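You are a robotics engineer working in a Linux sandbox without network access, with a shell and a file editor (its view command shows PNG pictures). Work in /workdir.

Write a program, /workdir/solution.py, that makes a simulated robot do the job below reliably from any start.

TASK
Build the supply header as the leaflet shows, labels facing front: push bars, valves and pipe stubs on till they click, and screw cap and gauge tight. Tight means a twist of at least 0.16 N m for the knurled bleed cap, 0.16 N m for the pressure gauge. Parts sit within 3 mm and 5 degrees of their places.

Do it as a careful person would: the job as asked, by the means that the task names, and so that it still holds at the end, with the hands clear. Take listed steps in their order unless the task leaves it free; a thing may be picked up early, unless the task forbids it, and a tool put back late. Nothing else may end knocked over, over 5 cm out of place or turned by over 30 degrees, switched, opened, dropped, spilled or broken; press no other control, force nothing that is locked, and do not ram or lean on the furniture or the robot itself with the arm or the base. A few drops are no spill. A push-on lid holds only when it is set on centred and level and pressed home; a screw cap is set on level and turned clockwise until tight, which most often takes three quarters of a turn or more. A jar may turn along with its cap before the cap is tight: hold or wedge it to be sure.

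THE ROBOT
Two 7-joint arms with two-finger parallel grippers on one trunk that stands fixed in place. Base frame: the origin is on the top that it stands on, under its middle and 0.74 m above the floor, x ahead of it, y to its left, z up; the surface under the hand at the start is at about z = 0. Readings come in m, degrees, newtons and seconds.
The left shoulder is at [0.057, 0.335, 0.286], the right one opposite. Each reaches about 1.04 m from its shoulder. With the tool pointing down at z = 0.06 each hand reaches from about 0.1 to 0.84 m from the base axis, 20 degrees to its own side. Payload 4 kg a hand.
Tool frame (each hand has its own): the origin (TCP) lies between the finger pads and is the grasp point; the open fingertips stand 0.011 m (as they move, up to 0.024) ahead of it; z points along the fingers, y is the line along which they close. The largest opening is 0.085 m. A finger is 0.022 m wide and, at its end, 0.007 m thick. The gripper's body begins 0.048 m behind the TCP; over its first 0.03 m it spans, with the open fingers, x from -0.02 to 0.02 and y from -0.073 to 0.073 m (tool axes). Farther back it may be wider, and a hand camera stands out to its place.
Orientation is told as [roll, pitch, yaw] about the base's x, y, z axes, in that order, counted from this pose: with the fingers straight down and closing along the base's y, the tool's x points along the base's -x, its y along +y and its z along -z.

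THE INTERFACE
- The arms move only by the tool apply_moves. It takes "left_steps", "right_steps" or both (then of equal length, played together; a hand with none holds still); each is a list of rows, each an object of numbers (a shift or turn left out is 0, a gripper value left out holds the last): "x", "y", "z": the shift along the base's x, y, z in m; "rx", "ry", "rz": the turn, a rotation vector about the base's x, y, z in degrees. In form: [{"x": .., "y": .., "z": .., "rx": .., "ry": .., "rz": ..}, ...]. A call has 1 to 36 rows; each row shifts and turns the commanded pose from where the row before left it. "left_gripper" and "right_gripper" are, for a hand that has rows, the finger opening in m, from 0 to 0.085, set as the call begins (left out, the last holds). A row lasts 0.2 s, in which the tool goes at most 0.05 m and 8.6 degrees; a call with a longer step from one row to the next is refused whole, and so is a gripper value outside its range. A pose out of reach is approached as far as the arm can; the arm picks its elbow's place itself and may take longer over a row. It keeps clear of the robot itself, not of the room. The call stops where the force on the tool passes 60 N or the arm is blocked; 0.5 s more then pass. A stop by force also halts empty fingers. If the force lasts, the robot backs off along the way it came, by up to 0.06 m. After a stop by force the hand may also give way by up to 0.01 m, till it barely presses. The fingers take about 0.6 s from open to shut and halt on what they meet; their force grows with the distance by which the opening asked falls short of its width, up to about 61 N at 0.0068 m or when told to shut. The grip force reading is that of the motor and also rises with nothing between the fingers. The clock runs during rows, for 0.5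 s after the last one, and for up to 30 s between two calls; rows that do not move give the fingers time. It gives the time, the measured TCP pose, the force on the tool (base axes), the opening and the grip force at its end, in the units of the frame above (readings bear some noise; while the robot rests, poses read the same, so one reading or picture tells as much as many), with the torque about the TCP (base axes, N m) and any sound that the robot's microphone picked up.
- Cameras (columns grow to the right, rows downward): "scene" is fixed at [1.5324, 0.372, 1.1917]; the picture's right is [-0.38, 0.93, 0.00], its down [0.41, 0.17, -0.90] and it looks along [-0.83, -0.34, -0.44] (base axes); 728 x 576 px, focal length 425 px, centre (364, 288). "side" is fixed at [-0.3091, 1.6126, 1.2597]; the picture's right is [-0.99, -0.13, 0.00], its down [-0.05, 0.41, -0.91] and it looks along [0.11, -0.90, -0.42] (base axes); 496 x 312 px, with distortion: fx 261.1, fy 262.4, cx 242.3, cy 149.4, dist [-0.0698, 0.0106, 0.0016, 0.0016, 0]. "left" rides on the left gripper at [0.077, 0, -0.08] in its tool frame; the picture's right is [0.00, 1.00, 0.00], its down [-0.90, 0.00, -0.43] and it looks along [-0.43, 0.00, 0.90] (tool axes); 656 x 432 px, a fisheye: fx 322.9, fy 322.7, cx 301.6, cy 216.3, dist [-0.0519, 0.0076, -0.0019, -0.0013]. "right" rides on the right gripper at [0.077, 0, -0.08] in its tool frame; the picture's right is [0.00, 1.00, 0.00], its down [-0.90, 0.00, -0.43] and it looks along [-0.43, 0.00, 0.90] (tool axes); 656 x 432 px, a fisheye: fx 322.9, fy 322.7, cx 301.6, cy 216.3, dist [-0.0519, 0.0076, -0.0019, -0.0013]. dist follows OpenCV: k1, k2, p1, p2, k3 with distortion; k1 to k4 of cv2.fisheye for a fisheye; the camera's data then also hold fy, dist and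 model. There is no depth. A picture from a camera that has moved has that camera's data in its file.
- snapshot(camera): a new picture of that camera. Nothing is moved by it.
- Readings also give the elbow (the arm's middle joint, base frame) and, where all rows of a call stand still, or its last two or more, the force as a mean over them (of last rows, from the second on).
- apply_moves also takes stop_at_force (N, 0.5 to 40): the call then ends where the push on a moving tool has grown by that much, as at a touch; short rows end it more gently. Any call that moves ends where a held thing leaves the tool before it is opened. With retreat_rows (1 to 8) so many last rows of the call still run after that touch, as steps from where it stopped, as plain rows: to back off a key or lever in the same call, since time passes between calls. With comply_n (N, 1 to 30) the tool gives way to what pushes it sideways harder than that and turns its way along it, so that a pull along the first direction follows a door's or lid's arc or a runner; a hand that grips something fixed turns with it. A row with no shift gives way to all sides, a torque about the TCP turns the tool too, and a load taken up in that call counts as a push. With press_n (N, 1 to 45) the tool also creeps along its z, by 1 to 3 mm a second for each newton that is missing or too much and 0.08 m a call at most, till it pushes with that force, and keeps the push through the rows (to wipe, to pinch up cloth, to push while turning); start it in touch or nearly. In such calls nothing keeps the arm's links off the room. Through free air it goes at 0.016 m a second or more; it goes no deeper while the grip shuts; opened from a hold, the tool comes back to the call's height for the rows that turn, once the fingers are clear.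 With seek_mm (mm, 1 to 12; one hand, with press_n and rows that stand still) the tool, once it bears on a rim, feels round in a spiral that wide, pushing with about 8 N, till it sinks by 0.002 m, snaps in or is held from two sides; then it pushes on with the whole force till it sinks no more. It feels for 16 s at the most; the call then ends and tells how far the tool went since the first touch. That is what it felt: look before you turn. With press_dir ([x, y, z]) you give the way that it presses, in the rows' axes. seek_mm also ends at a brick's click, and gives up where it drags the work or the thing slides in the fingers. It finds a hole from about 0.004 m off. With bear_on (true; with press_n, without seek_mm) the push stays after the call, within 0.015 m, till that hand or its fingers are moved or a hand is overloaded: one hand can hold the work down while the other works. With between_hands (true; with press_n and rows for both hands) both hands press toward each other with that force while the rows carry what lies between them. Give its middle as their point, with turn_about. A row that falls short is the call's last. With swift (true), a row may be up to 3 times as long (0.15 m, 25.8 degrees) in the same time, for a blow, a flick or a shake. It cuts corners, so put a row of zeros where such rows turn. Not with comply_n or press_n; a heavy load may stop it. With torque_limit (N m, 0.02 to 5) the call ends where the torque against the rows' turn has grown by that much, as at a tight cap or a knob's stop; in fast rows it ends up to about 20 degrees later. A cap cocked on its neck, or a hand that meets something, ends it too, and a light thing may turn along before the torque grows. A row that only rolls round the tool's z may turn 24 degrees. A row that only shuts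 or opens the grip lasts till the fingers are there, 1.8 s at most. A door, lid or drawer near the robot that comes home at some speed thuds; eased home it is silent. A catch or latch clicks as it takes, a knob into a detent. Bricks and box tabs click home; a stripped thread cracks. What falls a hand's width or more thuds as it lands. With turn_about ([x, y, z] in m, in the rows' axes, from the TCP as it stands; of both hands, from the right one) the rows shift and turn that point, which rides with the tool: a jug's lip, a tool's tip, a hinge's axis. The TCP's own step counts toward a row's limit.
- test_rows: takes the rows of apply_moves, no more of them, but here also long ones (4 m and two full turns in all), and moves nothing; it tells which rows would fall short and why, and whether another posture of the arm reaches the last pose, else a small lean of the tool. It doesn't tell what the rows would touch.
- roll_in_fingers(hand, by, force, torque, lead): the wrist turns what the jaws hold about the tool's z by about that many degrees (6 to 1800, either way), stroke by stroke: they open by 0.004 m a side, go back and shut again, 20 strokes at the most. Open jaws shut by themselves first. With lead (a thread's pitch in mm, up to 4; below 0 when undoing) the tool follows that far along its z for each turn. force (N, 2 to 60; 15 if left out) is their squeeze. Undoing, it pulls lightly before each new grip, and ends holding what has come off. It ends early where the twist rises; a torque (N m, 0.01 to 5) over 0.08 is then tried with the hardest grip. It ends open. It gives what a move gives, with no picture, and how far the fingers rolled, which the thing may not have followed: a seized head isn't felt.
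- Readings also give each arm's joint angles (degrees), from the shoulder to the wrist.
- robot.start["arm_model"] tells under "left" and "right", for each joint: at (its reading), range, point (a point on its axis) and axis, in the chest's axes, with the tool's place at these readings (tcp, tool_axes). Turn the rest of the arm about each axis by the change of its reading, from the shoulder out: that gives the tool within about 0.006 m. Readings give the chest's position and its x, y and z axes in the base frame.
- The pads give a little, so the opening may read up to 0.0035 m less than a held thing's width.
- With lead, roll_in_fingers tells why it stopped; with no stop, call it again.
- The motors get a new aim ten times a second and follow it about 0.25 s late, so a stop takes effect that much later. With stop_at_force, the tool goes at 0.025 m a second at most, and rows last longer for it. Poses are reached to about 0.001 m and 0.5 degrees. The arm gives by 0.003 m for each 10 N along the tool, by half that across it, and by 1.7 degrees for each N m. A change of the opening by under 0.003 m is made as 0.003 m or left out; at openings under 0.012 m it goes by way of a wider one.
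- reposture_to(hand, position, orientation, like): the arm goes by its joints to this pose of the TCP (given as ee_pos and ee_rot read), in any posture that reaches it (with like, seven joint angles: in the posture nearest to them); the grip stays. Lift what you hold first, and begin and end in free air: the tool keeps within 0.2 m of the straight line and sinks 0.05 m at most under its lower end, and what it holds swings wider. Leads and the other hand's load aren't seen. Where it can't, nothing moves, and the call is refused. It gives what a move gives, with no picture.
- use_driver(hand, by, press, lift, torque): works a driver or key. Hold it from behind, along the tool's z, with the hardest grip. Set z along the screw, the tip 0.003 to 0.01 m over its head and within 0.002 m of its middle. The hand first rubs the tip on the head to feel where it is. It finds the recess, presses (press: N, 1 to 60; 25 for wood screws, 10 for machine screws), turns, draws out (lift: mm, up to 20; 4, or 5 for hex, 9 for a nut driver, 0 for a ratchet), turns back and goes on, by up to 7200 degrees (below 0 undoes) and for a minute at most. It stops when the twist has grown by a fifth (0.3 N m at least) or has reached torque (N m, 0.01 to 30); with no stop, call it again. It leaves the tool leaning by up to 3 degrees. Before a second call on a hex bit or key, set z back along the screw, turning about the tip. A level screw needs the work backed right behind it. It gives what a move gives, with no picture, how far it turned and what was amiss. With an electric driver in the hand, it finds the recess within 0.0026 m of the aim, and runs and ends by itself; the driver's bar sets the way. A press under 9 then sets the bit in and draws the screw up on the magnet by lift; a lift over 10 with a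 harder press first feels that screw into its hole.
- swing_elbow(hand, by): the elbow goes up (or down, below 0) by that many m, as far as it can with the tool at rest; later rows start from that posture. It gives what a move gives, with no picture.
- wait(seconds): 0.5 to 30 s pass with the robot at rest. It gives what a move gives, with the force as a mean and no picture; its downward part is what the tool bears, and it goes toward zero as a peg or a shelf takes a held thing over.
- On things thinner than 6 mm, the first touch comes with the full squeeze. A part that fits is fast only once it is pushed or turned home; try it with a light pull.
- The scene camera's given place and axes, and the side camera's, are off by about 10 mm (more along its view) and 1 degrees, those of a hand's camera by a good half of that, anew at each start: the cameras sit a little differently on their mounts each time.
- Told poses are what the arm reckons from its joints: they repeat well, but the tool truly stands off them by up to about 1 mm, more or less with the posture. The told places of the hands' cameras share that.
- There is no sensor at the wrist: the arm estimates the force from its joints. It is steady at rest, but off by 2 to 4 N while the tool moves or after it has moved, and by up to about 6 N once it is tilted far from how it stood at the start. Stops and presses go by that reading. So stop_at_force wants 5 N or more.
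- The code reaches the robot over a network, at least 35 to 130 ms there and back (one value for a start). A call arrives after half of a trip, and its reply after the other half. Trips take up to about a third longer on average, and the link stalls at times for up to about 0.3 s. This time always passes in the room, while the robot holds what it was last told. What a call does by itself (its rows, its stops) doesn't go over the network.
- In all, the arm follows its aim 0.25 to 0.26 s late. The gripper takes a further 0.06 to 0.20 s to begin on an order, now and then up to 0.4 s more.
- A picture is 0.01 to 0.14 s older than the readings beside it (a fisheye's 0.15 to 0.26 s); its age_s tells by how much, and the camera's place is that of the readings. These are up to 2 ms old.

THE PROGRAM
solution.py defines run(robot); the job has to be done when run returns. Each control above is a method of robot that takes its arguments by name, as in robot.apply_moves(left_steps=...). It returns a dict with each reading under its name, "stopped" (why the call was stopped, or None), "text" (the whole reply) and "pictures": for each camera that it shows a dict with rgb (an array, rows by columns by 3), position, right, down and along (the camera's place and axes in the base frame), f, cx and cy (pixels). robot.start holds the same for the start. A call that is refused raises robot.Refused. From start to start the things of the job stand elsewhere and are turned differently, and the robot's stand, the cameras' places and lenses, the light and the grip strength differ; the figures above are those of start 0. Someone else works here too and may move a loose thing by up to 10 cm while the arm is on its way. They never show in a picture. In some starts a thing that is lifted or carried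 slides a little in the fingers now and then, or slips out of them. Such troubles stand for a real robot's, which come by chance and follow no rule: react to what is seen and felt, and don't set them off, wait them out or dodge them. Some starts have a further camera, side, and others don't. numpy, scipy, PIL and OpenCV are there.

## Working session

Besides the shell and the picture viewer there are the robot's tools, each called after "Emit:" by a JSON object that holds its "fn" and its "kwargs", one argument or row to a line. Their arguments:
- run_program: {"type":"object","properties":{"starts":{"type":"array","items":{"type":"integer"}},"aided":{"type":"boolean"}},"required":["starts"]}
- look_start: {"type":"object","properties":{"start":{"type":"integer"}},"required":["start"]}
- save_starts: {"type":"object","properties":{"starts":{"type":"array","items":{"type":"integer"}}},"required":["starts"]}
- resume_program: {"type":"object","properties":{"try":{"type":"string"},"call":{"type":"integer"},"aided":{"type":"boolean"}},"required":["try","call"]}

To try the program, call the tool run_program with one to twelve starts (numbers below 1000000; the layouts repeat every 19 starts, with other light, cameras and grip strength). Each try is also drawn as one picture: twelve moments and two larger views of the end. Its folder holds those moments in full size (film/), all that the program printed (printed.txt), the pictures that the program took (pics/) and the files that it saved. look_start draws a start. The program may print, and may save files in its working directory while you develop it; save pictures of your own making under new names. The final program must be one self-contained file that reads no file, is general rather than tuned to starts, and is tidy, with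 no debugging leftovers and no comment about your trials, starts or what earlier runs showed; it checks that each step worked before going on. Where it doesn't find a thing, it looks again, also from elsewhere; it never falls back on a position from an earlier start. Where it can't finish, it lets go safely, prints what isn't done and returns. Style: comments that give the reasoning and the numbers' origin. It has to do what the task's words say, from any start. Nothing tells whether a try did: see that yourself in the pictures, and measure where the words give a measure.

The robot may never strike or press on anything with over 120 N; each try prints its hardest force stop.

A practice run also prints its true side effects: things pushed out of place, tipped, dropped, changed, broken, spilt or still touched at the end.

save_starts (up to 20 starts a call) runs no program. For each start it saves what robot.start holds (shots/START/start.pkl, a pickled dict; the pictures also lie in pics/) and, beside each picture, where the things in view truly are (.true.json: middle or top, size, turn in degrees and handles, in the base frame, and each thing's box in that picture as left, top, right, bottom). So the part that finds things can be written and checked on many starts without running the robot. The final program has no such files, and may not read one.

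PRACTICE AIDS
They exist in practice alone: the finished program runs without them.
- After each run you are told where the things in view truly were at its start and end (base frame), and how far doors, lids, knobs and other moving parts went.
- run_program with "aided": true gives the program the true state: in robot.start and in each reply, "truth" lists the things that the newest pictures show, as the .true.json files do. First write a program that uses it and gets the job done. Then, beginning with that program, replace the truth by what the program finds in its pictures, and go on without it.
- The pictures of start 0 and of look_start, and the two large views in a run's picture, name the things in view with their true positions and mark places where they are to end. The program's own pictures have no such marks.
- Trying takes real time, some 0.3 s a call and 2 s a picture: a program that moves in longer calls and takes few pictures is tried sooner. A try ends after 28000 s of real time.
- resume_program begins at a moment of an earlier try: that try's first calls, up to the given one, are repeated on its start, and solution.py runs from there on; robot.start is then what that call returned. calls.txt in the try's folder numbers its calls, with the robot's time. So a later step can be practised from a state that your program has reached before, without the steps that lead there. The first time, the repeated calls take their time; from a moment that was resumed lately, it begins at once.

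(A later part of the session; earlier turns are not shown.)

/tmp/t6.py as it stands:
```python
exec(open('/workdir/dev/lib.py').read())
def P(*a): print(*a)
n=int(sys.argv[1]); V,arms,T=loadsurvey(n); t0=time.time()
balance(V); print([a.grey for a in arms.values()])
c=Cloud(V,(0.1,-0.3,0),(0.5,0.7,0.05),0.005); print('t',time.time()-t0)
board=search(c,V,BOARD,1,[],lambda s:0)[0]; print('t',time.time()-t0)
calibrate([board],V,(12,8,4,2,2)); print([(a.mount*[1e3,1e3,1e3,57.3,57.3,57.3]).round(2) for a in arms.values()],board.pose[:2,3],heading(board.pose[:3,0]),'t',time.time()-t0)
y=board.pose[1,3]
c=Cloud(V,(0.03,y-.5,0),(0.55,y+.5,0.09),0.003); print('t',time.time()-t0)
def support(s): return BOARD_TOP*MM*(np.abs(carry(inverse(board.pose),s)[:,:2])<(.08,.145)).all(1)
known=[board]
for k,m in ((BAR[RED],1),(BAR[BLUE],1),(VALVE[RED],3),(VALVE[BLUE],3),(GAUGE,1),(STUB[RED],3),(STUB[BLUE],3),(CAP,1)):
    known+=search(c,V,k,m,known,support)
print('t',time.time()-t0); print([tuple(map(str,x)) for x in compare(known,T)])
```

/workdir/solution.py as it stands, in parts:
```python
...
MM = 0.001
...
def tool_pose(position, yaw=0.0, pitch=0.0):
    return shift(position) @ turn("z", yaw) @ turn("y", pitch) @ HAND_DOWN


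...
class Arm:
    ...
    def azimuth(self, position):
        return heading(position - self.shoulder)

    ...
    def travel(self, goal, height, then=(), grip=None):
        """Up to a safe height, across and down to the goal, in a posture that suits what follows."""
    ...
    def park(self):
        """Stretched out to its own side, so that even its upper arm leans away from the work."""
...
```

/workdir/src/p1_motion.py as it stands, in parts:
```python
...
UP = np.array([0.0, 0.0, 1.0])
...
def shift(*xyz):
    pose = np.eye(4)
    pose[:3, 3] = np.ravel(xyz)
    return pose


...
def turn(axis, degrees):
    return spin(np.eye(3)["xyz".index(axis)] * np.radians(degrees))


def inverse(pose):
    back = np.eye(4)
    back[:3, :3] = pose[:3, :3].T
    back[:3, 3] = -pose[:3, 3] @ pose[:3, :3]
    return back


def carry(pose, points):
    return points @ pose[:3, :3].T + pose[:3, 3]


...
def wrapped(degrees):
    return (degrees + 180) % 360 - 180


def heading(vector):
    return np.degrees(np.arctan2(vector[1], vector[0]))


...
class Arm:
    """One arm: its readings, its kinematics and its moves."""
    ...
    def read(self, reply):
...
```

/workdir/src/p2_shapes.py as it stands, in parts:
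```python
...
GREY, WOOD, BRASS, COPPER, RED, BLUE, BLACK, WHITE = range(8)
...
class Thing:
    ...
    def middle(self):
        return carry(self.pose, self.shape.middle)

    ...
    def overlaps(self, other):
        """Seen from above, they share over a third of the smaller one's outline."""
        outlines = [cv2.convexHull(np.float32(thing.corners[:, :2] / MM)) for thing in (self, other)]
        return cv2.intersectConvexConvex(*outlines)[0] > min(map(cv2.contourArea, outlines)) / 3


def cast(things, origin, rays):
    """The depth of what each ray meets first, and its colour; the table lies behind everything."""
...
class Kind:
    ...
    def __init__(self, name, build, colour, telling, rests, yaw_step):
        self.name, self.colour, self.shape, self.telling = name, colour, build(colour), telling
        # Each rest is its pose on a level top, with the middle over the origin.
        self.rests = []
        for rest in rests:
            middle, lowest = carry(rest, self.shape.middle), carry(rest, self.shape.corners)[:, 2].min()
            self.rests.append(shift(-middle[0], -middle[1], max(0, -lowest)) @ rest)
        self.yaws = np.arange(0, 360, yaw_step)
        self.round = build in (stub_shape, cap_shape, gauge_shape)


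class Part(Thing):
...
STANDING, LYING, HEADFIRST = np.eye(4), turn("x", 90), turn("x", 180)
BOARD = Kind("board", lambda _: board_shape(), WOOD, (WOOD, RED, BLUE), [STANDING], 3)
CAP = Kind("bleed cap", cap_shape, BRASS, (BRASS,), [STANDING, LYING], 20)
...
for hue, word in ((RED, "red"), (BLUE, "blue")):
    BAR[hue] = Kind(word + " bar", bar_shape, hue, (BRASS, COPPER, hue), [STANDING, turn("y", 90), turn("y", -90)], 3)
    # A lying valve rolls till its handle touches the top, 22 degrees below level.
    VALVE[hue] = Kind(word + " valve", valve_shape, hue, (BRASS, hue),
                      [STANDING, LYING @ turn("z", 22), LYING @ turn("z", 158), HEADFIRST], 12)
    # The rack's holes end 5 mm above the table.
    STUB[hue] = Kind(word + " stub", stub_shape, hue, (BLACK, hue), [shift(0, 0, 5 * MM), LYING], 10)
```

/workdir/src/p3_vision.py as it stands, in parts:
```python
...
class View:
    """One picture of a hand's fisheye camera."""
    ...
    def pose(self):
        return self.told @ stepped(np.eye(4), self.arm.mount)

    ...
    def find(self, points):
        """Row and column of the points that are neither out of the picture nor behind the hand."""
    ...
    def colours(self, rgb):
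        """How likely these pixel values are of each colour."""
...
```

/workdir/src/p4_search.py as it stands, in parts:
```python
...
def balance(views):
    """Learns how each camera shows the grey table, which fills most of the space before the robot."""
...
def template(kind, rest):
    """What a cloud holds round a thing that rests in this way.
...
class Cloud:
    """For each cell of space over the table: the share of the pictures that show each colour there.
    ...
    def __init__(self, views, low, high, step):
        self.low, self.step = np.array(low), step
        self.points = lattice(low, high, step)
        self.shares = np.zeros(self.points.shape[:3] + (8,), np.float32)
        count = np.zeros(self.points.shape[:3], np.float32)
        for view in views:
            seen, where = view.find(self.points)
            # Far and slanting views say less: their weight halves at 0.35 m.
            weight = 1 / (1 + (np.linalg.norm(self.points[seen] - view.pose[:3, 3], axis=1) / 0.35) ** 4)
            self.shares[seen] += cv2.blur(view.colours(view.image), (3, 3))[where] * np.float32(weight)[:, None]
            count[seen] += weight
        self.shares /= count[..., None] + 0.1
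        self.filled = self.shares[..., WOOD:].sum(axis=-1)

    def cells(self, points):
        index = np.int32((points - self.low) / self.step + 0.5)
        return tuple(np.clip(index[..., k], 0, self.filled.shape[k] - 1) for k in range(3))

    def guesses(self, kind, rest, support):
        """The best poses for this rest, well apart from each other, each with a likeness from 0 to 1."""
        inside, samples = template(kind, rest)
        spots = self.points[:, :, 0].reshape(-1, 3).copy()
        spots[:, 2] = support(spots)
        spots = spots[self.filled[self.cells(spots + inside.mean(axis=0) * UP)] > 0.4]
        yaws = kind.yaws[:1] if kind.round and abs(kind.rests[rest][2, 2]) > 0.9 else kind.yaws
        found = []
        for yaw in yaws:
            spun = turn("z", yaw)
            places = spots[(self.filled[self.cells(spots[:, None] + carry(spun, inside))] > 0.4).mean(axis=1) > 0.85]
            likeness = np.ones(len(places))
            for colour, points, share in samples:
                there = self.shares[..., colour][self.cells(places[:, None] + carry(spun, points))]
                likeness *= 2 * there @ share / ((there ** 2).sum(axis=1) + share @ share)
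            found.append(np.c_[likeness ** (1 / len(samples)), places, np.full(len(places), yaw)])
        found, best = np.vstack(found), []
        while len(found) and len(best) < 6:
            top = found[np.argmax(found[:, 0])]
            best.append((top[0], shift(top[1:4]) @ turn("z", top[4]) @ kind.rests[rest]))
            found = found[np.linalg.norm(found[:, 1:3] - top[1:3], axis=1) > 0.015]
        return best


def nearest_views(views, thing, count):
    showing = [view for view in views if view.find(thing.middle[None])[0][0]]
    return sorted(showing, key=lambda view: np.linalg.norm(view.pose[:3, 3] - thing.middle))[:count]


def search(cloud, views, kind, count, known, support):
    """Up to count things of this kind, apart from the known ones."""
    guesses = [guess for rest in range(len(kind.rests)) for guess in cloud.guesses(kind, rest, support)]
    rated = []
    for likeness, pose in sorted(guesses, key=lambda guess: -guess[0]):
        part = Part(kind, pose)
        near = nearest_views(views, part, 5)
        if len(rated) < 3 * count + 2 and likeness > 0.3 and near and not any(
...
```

```bash
cd /workdir && python3 - <<'E'
s=open('src/p4_search.py').read()
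a=s.index("        self.filled = self.shares")
s=s[:a]+'''
    def cells(self, points):
        index = np.int32((points - self.low) / self.step + 0.5)
        return tuple(np.clip(index[..., k], 0, self.shares.shape[k] - 1) for k in range(3))

    def guesses(self, kind, rest, support):
        """The best distinct poses for this rest, each with a likeness from 0 to 1."""
        inside, samples = template(kind, rest)
        filled = self.shares[..., list({solid.colour for solid in kind.shape.solids})].sum(axis=-1) > 0.3
        spots = self.points[:, :, 0].reshape(-1, 3).copy()
        spots[:, 2] = support(spots)
        spots = spots[filled[self.cells(spots + inside.mean(axis=0) * UP)]]
        yaws = kind.yaws[:1] if kind.round and abs(kind.rests[rest][2, 2]) > 0.9 else kind.yaws
        found = []
        for yaw in yaws:
            spun = turn("z", yaw)
            places = spots[filled[self.cells(spots[:, None] + carry(spun, inside))].mean(axis=1) > 0.8]
            likeness = np.ones(len(places))
            for colour, points, share in samples:
                # Only the likeliest places are worth the next colour.
                keep = np.argsort(-likeness)[:400] if likeness.min(initial=1) < 1 else slice(None)
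                places, likeness = places[keep], likeness[keep]
                there = self.shares[..., colour][self.cells(places[:, None] + carry(spun, points))]
                likeness *= 2 * there @ share / ((there ** 2).sum(axis=1) + share @ share)
            found.append(np.c_[likeness ** (1 / len(samples)), places, np.full(len(places), yaw)])
        found, best = np.vstack(found), []
        while len(found) and len(best) < 16:
            top = found[np.argmax(found[:, 0])]
            best.append((top[0], Part(kind, shift(top[1:4]) @ turn("z", top[4]) @ kind.rests[rest])))
            found = found[(np.linalg.norm(found[:, 1:3] - top[1:3], axis=1) > 0.015)
                          | (np.abs(wrapped(found[:, 4] - top[4])) > 50)]
        return best


def nearest_views(views, thing, count):
    showing = [view for view in views if view.find(thing.middle[None])[0][0]]
    return sorted(showing, key=lambda view: np.linalg.norm(view.pose[:3, 3] - thing.middle))[:count]


def agreement(part, others, views):
    """How well (0 to 1) the pictures show a part's colours where it would have them, and only there."""
    kind = part.kind
    points = np.vstack([points for _, points, _ in template(kind, 0)[1]])
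    points = carry(part.pose @ inverse(kind.rests[0]), points)
    drawn, shown = [np.zeros((0, 8))], [np.zeros((0, 8))]
    for view in views:
        seen, where = view.find(points)
        rays = points[seen] - view.pose[:3, 3]
        rays /= np.linalg.norm(rays, axis=1, keepdims=True)
        depth, colour = cast([part], view.pose[:3, 3], rays)
        # Where one of the others shows instead, the pixel says nothing about this part.
        own = cast(others, view.pose[:3, 3], rays)
        own = (depth < own[0]) | ~np.isin(own[1], kind.telling)
        drawn.append(np.eye(8)[cast([part] + others, view.pose[:3, 3], rays[own])[1]])
        shown.append(view.colours(view.image[where][own]))
    drawn, shown = np.vstack(drawn)[:, kind.telling], np.vstack(shown)[:, kind.telling]
    overlap = (2 * (drawn * shown).sum(axis=0) + 1) / (drawn.sum(axis=0) + shown.sum(axis=0) + 10)
    return overlap.prod() ** (1 / len(overlap))


def search(cloud, views, kind, count, known, support):
    """Up to count parts of this kind, apart from the known things."""
    guesses = [guess for rest in range(len(kind.rests)) for guess in cloud.guesses(kind, rest, support)]
    guesses = [part for likeness, part in sorted(guesses, key=lambda guess: -guess[0]) if likeness > 0.3]
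    found = []
    for _ in range(count + 4):
        guesses = [part for part in guesses if nearest_views(views, part, 1)
                   and not any(part.overlaps(other) for other in known + found if other.kind is not BOARD)]
        if len(found) == count or not guesses:
            break
        # The best guess and its rivals for the same place are each fitted; the pictures then decide.
        rivals = [part for part in guesses if part.overlaps(guesses[0])][:7]
        guesses = [part for part in guesses if part not in rivals]
        near, ratings = nearest_views(views, rivals[0], 5), []
        for part in rivals:
            match = fit(part, known + found, near, (6, 6, 0, 0, 0, 12))
            ratings.append((agreement(part, known + found, near), match))
        best = int(np.argmax([colours ** 2 * match for colours, match in ratings]))
        P(kind.name, best, np.round(ratings, 2).tolist(), rivals[best].middle.round(3), rivals[best].pose[2, :3].round(1))
        if ratings[best][0] > 0.5 and ratings[best][1] > kind.least_match:
            found.append(rivals[best])
    return found
'''
open('src/p4_search.py','w').write(s)
s=open('src/p2_shapes.py').read()
s=s.replace("        self.yaws = np.arange(0, 360, yaw_step)\n","        self.yaws = np.arange(0, 360, yaw_step)\n        self.least_match = 0.1 if colour == WOOD else 0.3\n").replace("(WOOD, RED, BLUE), [STANDING], 3)","(RED, BLUE, WOOD), [STANDING], 6)").replace("(BRASS, COPPER, hue)","(COPPER, BRASS, hue)").replace("(BRASS, hue),","(hue, BRASS),").replace("(BLACK, hue)","(hue, BLACK)")
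open('src/p2_shapes.py','w').write(s)
E
python3 /tmp/t6.py 101; cat > /tmp/t7.py <<'E'
exec(open('/workdir/dev/lib.py').read())
def P(*a): print(a[1],a[2][a[1]],a[3][:2],end=' ')
for n in list(range(19))+[25,38]:
    s=pickle.load(open(f'shots/{n}/start.pkl','rb')); V=[]; t0=time.time()
    class Rb: start=s
    for k in('left','right'): V.append(View(s['pictures'][k],Arm(Rb,k)))
    balance(V); c=Cloud(V,(0.05,-0.4,0),(0.5,0.8,0.05),0.006); print(n,end=' ')
    b=search(c,V,BOARD,1,[],lambda s:0); print(b and round(heading(b[0].pose[:3,0])),round(time.time()-t0,1))
E
python3 /tmp/t7.py
```

```text
[array([160.39671, 167.78691, 181.02988], dtype=float32), array([146.72119, 144.59921, 146.05322], dtype=float32)]
t 2.5305063724517822
board 0 [[0.86, 0.37], [0.66, 0.14], [0.75, 0.15], [0.79, 0.14], [0.7, 0.14], [0.54, 0.03], [0.63, 0.05]] [0.262 0.098 0.022] [-0. -0.  1.]
t 5.55783224105835
[array([ 1.06,  0.7 ,  1.08, -0.74, -0.23, -0.06]), array([-1.63, -4.77,  0.09, -0.31,  0.24, -0.22])] [0.26486499 0.1000881 ] -0.041595447693448376 t 6.563201665878296
t 14.465977907180786
red bar 0 [[0.73, 0.76], [0.41, 0.42], [0.27, 0.29]] [0.415 0.269 0.013] [ 1.  0. -0.]
blue bar 0 [[0.84, 0.76], [0.7, 0.52], [0.38, 0.17], [0.47, 0.52], [0.59, 0.42], [0.84, 0.75], [0.04, 0.11]] [ 0.449 -0.065  0.025] [0. 0. 1.]
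red valve 0 [[0.81, 0.81], [0.73, 0.64], [0.72, 0.59], [0.7, 0.57], [0.34, 0.25], [0.43, 0.7], [0.33, 0.25]] [0.317 0.308 0.027] [0. 0. 1.]
red valve 0 [[0.82, 0.81], [0.75, 0.68], [0.76, 0.66], [0.77, 0.67], [0.77, 0.56], [0.7, 0.57], [0.37, 0.3]] [0.286 0.413 0.027] [-0. -0.  1.]
red valve 2 [[0.69, 0.62], [0.69, 0.64], [0.76, 0.83], [0.72, 0.63]] [0.321 0.352 0.027] [ 0. -0.  1.]
blue valve 0 [[0.79, 0.87], [0.74, 0.64], [0.7, 0.69], [0.66, 0.59], [0.36, 0.22], [0.45, 0.66], [0.68, 0.65]] [0.214 0.299 0.027] [0. 0. 1.]
blue valve 0 [[0.81, 0.89], [0.79, 0.74], [0.74, 0.68], [0.63, 0.57], [0.72, 0.59], [0.73, 0.59], [0.46, 0.29]] [0.177 0.382 0.027] [0. 0. 1.]
blue valve 0 [[0.8, 0.86], [0.76, 0.72], [0.77, 0.68], [0.65, 0.59], [0.72, 0.53], [0.06, 0.46], [0.4, 0.7]] [0.231 0.415 0.027] [0. 0. 1.]
gauge 0 [[0.68, 0.76]] [ 0.245 -0.193  0.017] [-0.  0.  1.]
red stub 0 [[0.62, 0.57]] [ 0.131 -0.189  0.04 ] [-0. -0.  1.]
red stub 0 [[0.59, 0.42], [0.22, 0.14]] [ 0.165 -0.095  0.04 ] [ 0. -0.  1.]
red stub 0 [[0.62, 0.49]] [ 0.148 -0.142  0.04 ] [-0.  0.  1.]
blue stub 1 [[0.33, 0.2], [0.67, 0.55], [0.27, 0.15], [0.2, 0.2], [0.27, 0.19], [0.07, 0.14]] [ 0.117 -0.079  0.04 ] [-0.  0.  1.]
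blue stub 2 [[0.29, 0.18], [0.29, 0.14], [0.35, 0.18], [0.2, 0.3], [0.12, 0.18]] [ 0.076 -0.152  0.008] [-0.  1.  0.]
blue stub 0 [[0.63, 0.57]] [ 0.101 -0.126  0.04 ] [-0.  0.  1.]
blue stub 0 [[0.64, 0.62]] [ 0.084 -0.173  0.04 ] [-0.  0.  1.]
t 64.15103793144226
[('red bar', '0.6', '0', '0'), ('blue bar', '0.3', '-0.2', '0'), ('b', 'l', 'e', 'e', 'd', ' ', 'c', 'a', 'p', ' ', 'M', 'I', 'S', 'S', 'I', 'N', 'G'), ('gauge', '0.6', '0', '0'), ('red valve', '0.5', '0.4', '0'), ('red valve', '0.5', '1.1', '0'), ('red valve', '0.9', '-0.4', '0'), ('red stub', '0.3', '0', '0'), ('red stub', '0.6', '0', '0'), ('red stub', '0.6', '0', '0'), ('blue valve', '0.6', '1.1', '0'), ('blue valve', '0.1', '-0.3', '0'), ('blue valve', '0.5', '-0.4', '0'), ('blue stub', '0.8', '0', '0'), ('blue stub', '0.4', '0', '0'), ('blue stub', '1.0', '0', '0')]
0 0 [0.9, 0.75] [0.268 0.297] 0 1.2
1 2 [0.83, 0.51] [0.255 0.399] 0 1.7
2 6 [0.84, 0.48] [0.262 0.403] 0 1.6
3 3 [0.9, 0.7] [0.272 0.294] 0 1.7
4 2 [0.79, 0.51] [0.263 0.297] 0 1.4
5 0 [0.89, 0.78] [0.263 0.4  ] 0 1.4
6 0 [0.88, 0.62] [0.265 0.095] -1 1.0
7 1 [0.82, 0.62] [0.265 0.29 ] 0 1.4
8 0 [0.63, 0.19] [0.284 0.093] 6 0.6
9 3 [0.87, 0.72] [0.265 0.398] 0 1.4
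10 0 [0.57, 0.25] [0.278 0.102] 0 0.6
11 2 [0.86, 0.7] [0.269 0.101] 1 1.3
12 0 [0.87, 0.72] [0.262 0.307] 0 1.5
13 3 [0.81, 0.47] [0.262 0.297] -1 1.4
14 5 [0.9, 0.94] [0.263 0.401] 0 1.2
15 0 [0.7, 0.44] [0.256 0.069] 0 1.5
16 0 [0.84, 0.35] [0.262 0.205] 0 1.4
17 0 [0.89, 0.72] [0.262 0.3  ] 0 1.4
18 0 [0.73, 0.56] [0.272 0.395] -1 1.6
25 5 [0.89, 0.86] [0.257 0.104] 0 1.0
38 0 [0.82, 0.51] [0.266 0.292] 0 1.5
```

```bash
cd /workdir && cat > dev/common.py <<'E'

import pickle, time
LOG=open('log.txt','w'); T0=time.time(); NOW=[0.0]; TRUTH={}; REC=[]
def P(*a): print('%6.1f'%NOW[0],*a,file=LOG,flush=True)
def brief(k):
    o=[]
    for n,v in k.items():
        if n.endswith('_steps'):
            s=np.array([[r.get(c,0) for c in('x','y','z','rx','ry','rz')] for r in v]).sum(0)
            o.append(f"{n[0]}x{len(v)}{np.round(s*[1e3,1e3,1e3,1,1,1],1).tolist()}")
        else: o.append(f"{n}={np.round(v,3).tolist() if not isinstance(v,(str,bool)) else v}")
    return ' '.join(o)
class Spy:
    "records calls; hides the truth from the program"
    def __init__(s,r):
        s.r=r; s.Refused=r.Refused; s.start=dict(r.start); s.n=0; s.f=open('trace.txt','w'); s.last=r.start
        s.truth=s.start.pop('truth',None); REC.append(dict(start=s.start,truth=s.truth))
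    def __getattr__(s,name):
        def call(**k):
            s.n+=1
            try: r=getattr(s.r,name)(**k)
            except s.Refused as e: print(s.n,name,brief(k),'REFUSED',e,file=s.f,flush=True); raise
            if 'truth' in r: s.truth=r.pop('truth')
            t=''
            if 'time' in r:
                NOW[0]=r['time']; s.last=r; h=k.get('hand') or ('left' if 'left_steps' in k else 'right' if 'right_steps' in k else None)
                if h: t=f"p{np.round(np.array(r[h+'_ee_pos'])*1e3,1).tolist()} r{r[h+'_ee_rot']} F{r.get(h+'_mean force',r[h+'_wrist_force'])} T{r[h+'_torque']} w{r[h+'_grip_width']}"
            keys=('left_','right_','time','chest')
            x=' | '.join(l for l in r['text'].split('\n') if not l.startswith(keys)) if name!='snapshot' else ''
            print(s.n,'%.1f'%NOW[0],name,brief(k),'->',t,x[:420],file=s.f,flush=True)
            if name=='snapshot':
                c=k['camera']; REC.append(dict(n=s.n,hand=c,pic={a:b for a,b in r['pictures'][c].items() if a!='rgb'},reply={a:b for a,b in s.last.items() if a not in('pictures','text')},truth=s.truth))
            return r
        return call
E
cat > dev/tail.py <<'E'

_run=run
def run(robot):
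    global SPY
    SPY=Spy(robot)
    try: _run(SPY)
    finally:
        pickle.dump(REC,open('rec.pkl','wb')); P('real',round(time.time()-T0))
E
cat > src/p5_bench.py <<'E'


# ----------------------------------------------------------------------------------------------
# The bench: what stands where
# ----------------------------------------------------------------------------------------------

# Camera places for one arm's half of a survey: x, distance sideways from the board, z, the tool's
# yaw from the arm's own direction, and its pitch. The yaws stay within one turn of the wrist.
LOOKOUTS = ((0.27, 0.27, 0.32, -60, 15), (0.27, 0.0, 0.31, -60, 5), (0.42, 0.05, 0.34, -180, 15),
            (0.38, 0.27, 0.33, -180, 10), (0.22, 0.24, 0.32, -300, 10), (0.27, 0.0, 0.3, -300, 15))
FURTHER_LOOKOUTS = ((0.2, 0.45, 0.36, -60, 20), (0.4, 0.4, 0.38, -180, 20), (0.42, 0.15, 0.36, -240, 25),
                    (0.2, 0.1, 0.34, -300, 25))
CAMERA = shift(0.077, 0, -0.08)     # in the tool's frame


class Bench:
    def __init__(self, robot):
        self.robot = robot
        self.arms = Arm(robot, "right"), Arm(robot, "left")
        self.board = None

    def use(self, arm):
        """The other arm keeps out of the way while this one works."""
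        self.arms[arm is self.arms[0]].park()
        return arm

    def look(self, arm):
        # A fisheye's picture is up to 0.26 s old, and the arm takes as long to come to rest.
        arm.read(self.robot.wait(seconds=0.5))
        return View(self.robot.snapshot(camera=arm.name)["pictures"][arm.name], arm)

    def tour(self, middle, lookouts):
        """Pictures of both hands' cameras all round this y."""
        views = []
        for arm in sorted(self.arms, key=lambda arm: arm.parked):
            self.use(arm)
            for x, aside, z, yaw, pitch in lookouts:
                place = np.array([x, middle + np.sign(arm.shoulder[1]) * aside, z])
                outward = (place - arm.shoulder) * [1, 1, 0]
                # Neither too near the arm's own shoulder nor too far from it.
                reach = np.linalg.norm(outward)
                place += outward * (np.clip(reach, 0.24, 0.52) / reach - 1)
                try:
                    arm.travel(tool_pose(place, arm.azimuth(place) + yaw, pitch) @ inverse(CAMERA), 0.22, grip=0.085)
                except Trouble as trouble:
                    P(trouble)
                    continue
                views.append(self.look(arm))
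        return views

    def find_board(self, views):
        balance(views)
        found = search(Cloud(views, (0.05, -0.5, 0), (0.55, 0.9, 0.05), 6 * MM), views, BOARD, 1, [], lambda _: 0)
        return found[0] if found else None
E
cat > dev/m_survey.py <<'E'
def run(robot):
    B=Bench(robot)
    b=B.find_board([View(robot.start['pictures'][a.name],a) for a in B.arms])
    P('board',b and b.middle)
    V=B.tour(b.middle[1],LOOKOUTS); P(len(V))
E
cat > dev/build.py <<'E'
import sys,glob,re
parts=''.join(open(f).read() for f in sorted(glob.glob('/workdir/src/p[0-9]*.py')))
if sys.argv[1]=='final':
    s=''.join(l for l in parts.splitlines(True) if not re.match(r'\s*P\(',l))
else:
    s=parts+open('/workdir/dev/common.py').read()+('' if sys.argv[1]=='dev' else open('/workdir/dev/'+sys.argv[1]+'.py').read())+open('/workdir/dev/tail.py').read()
compile(s,'solution.py','exec'); open('/workdir/solution.py','w').write(s); print(len(s.splitlines()),'lines')
E
python3 dev/build.py m_survey
```

```text
960 lines
```

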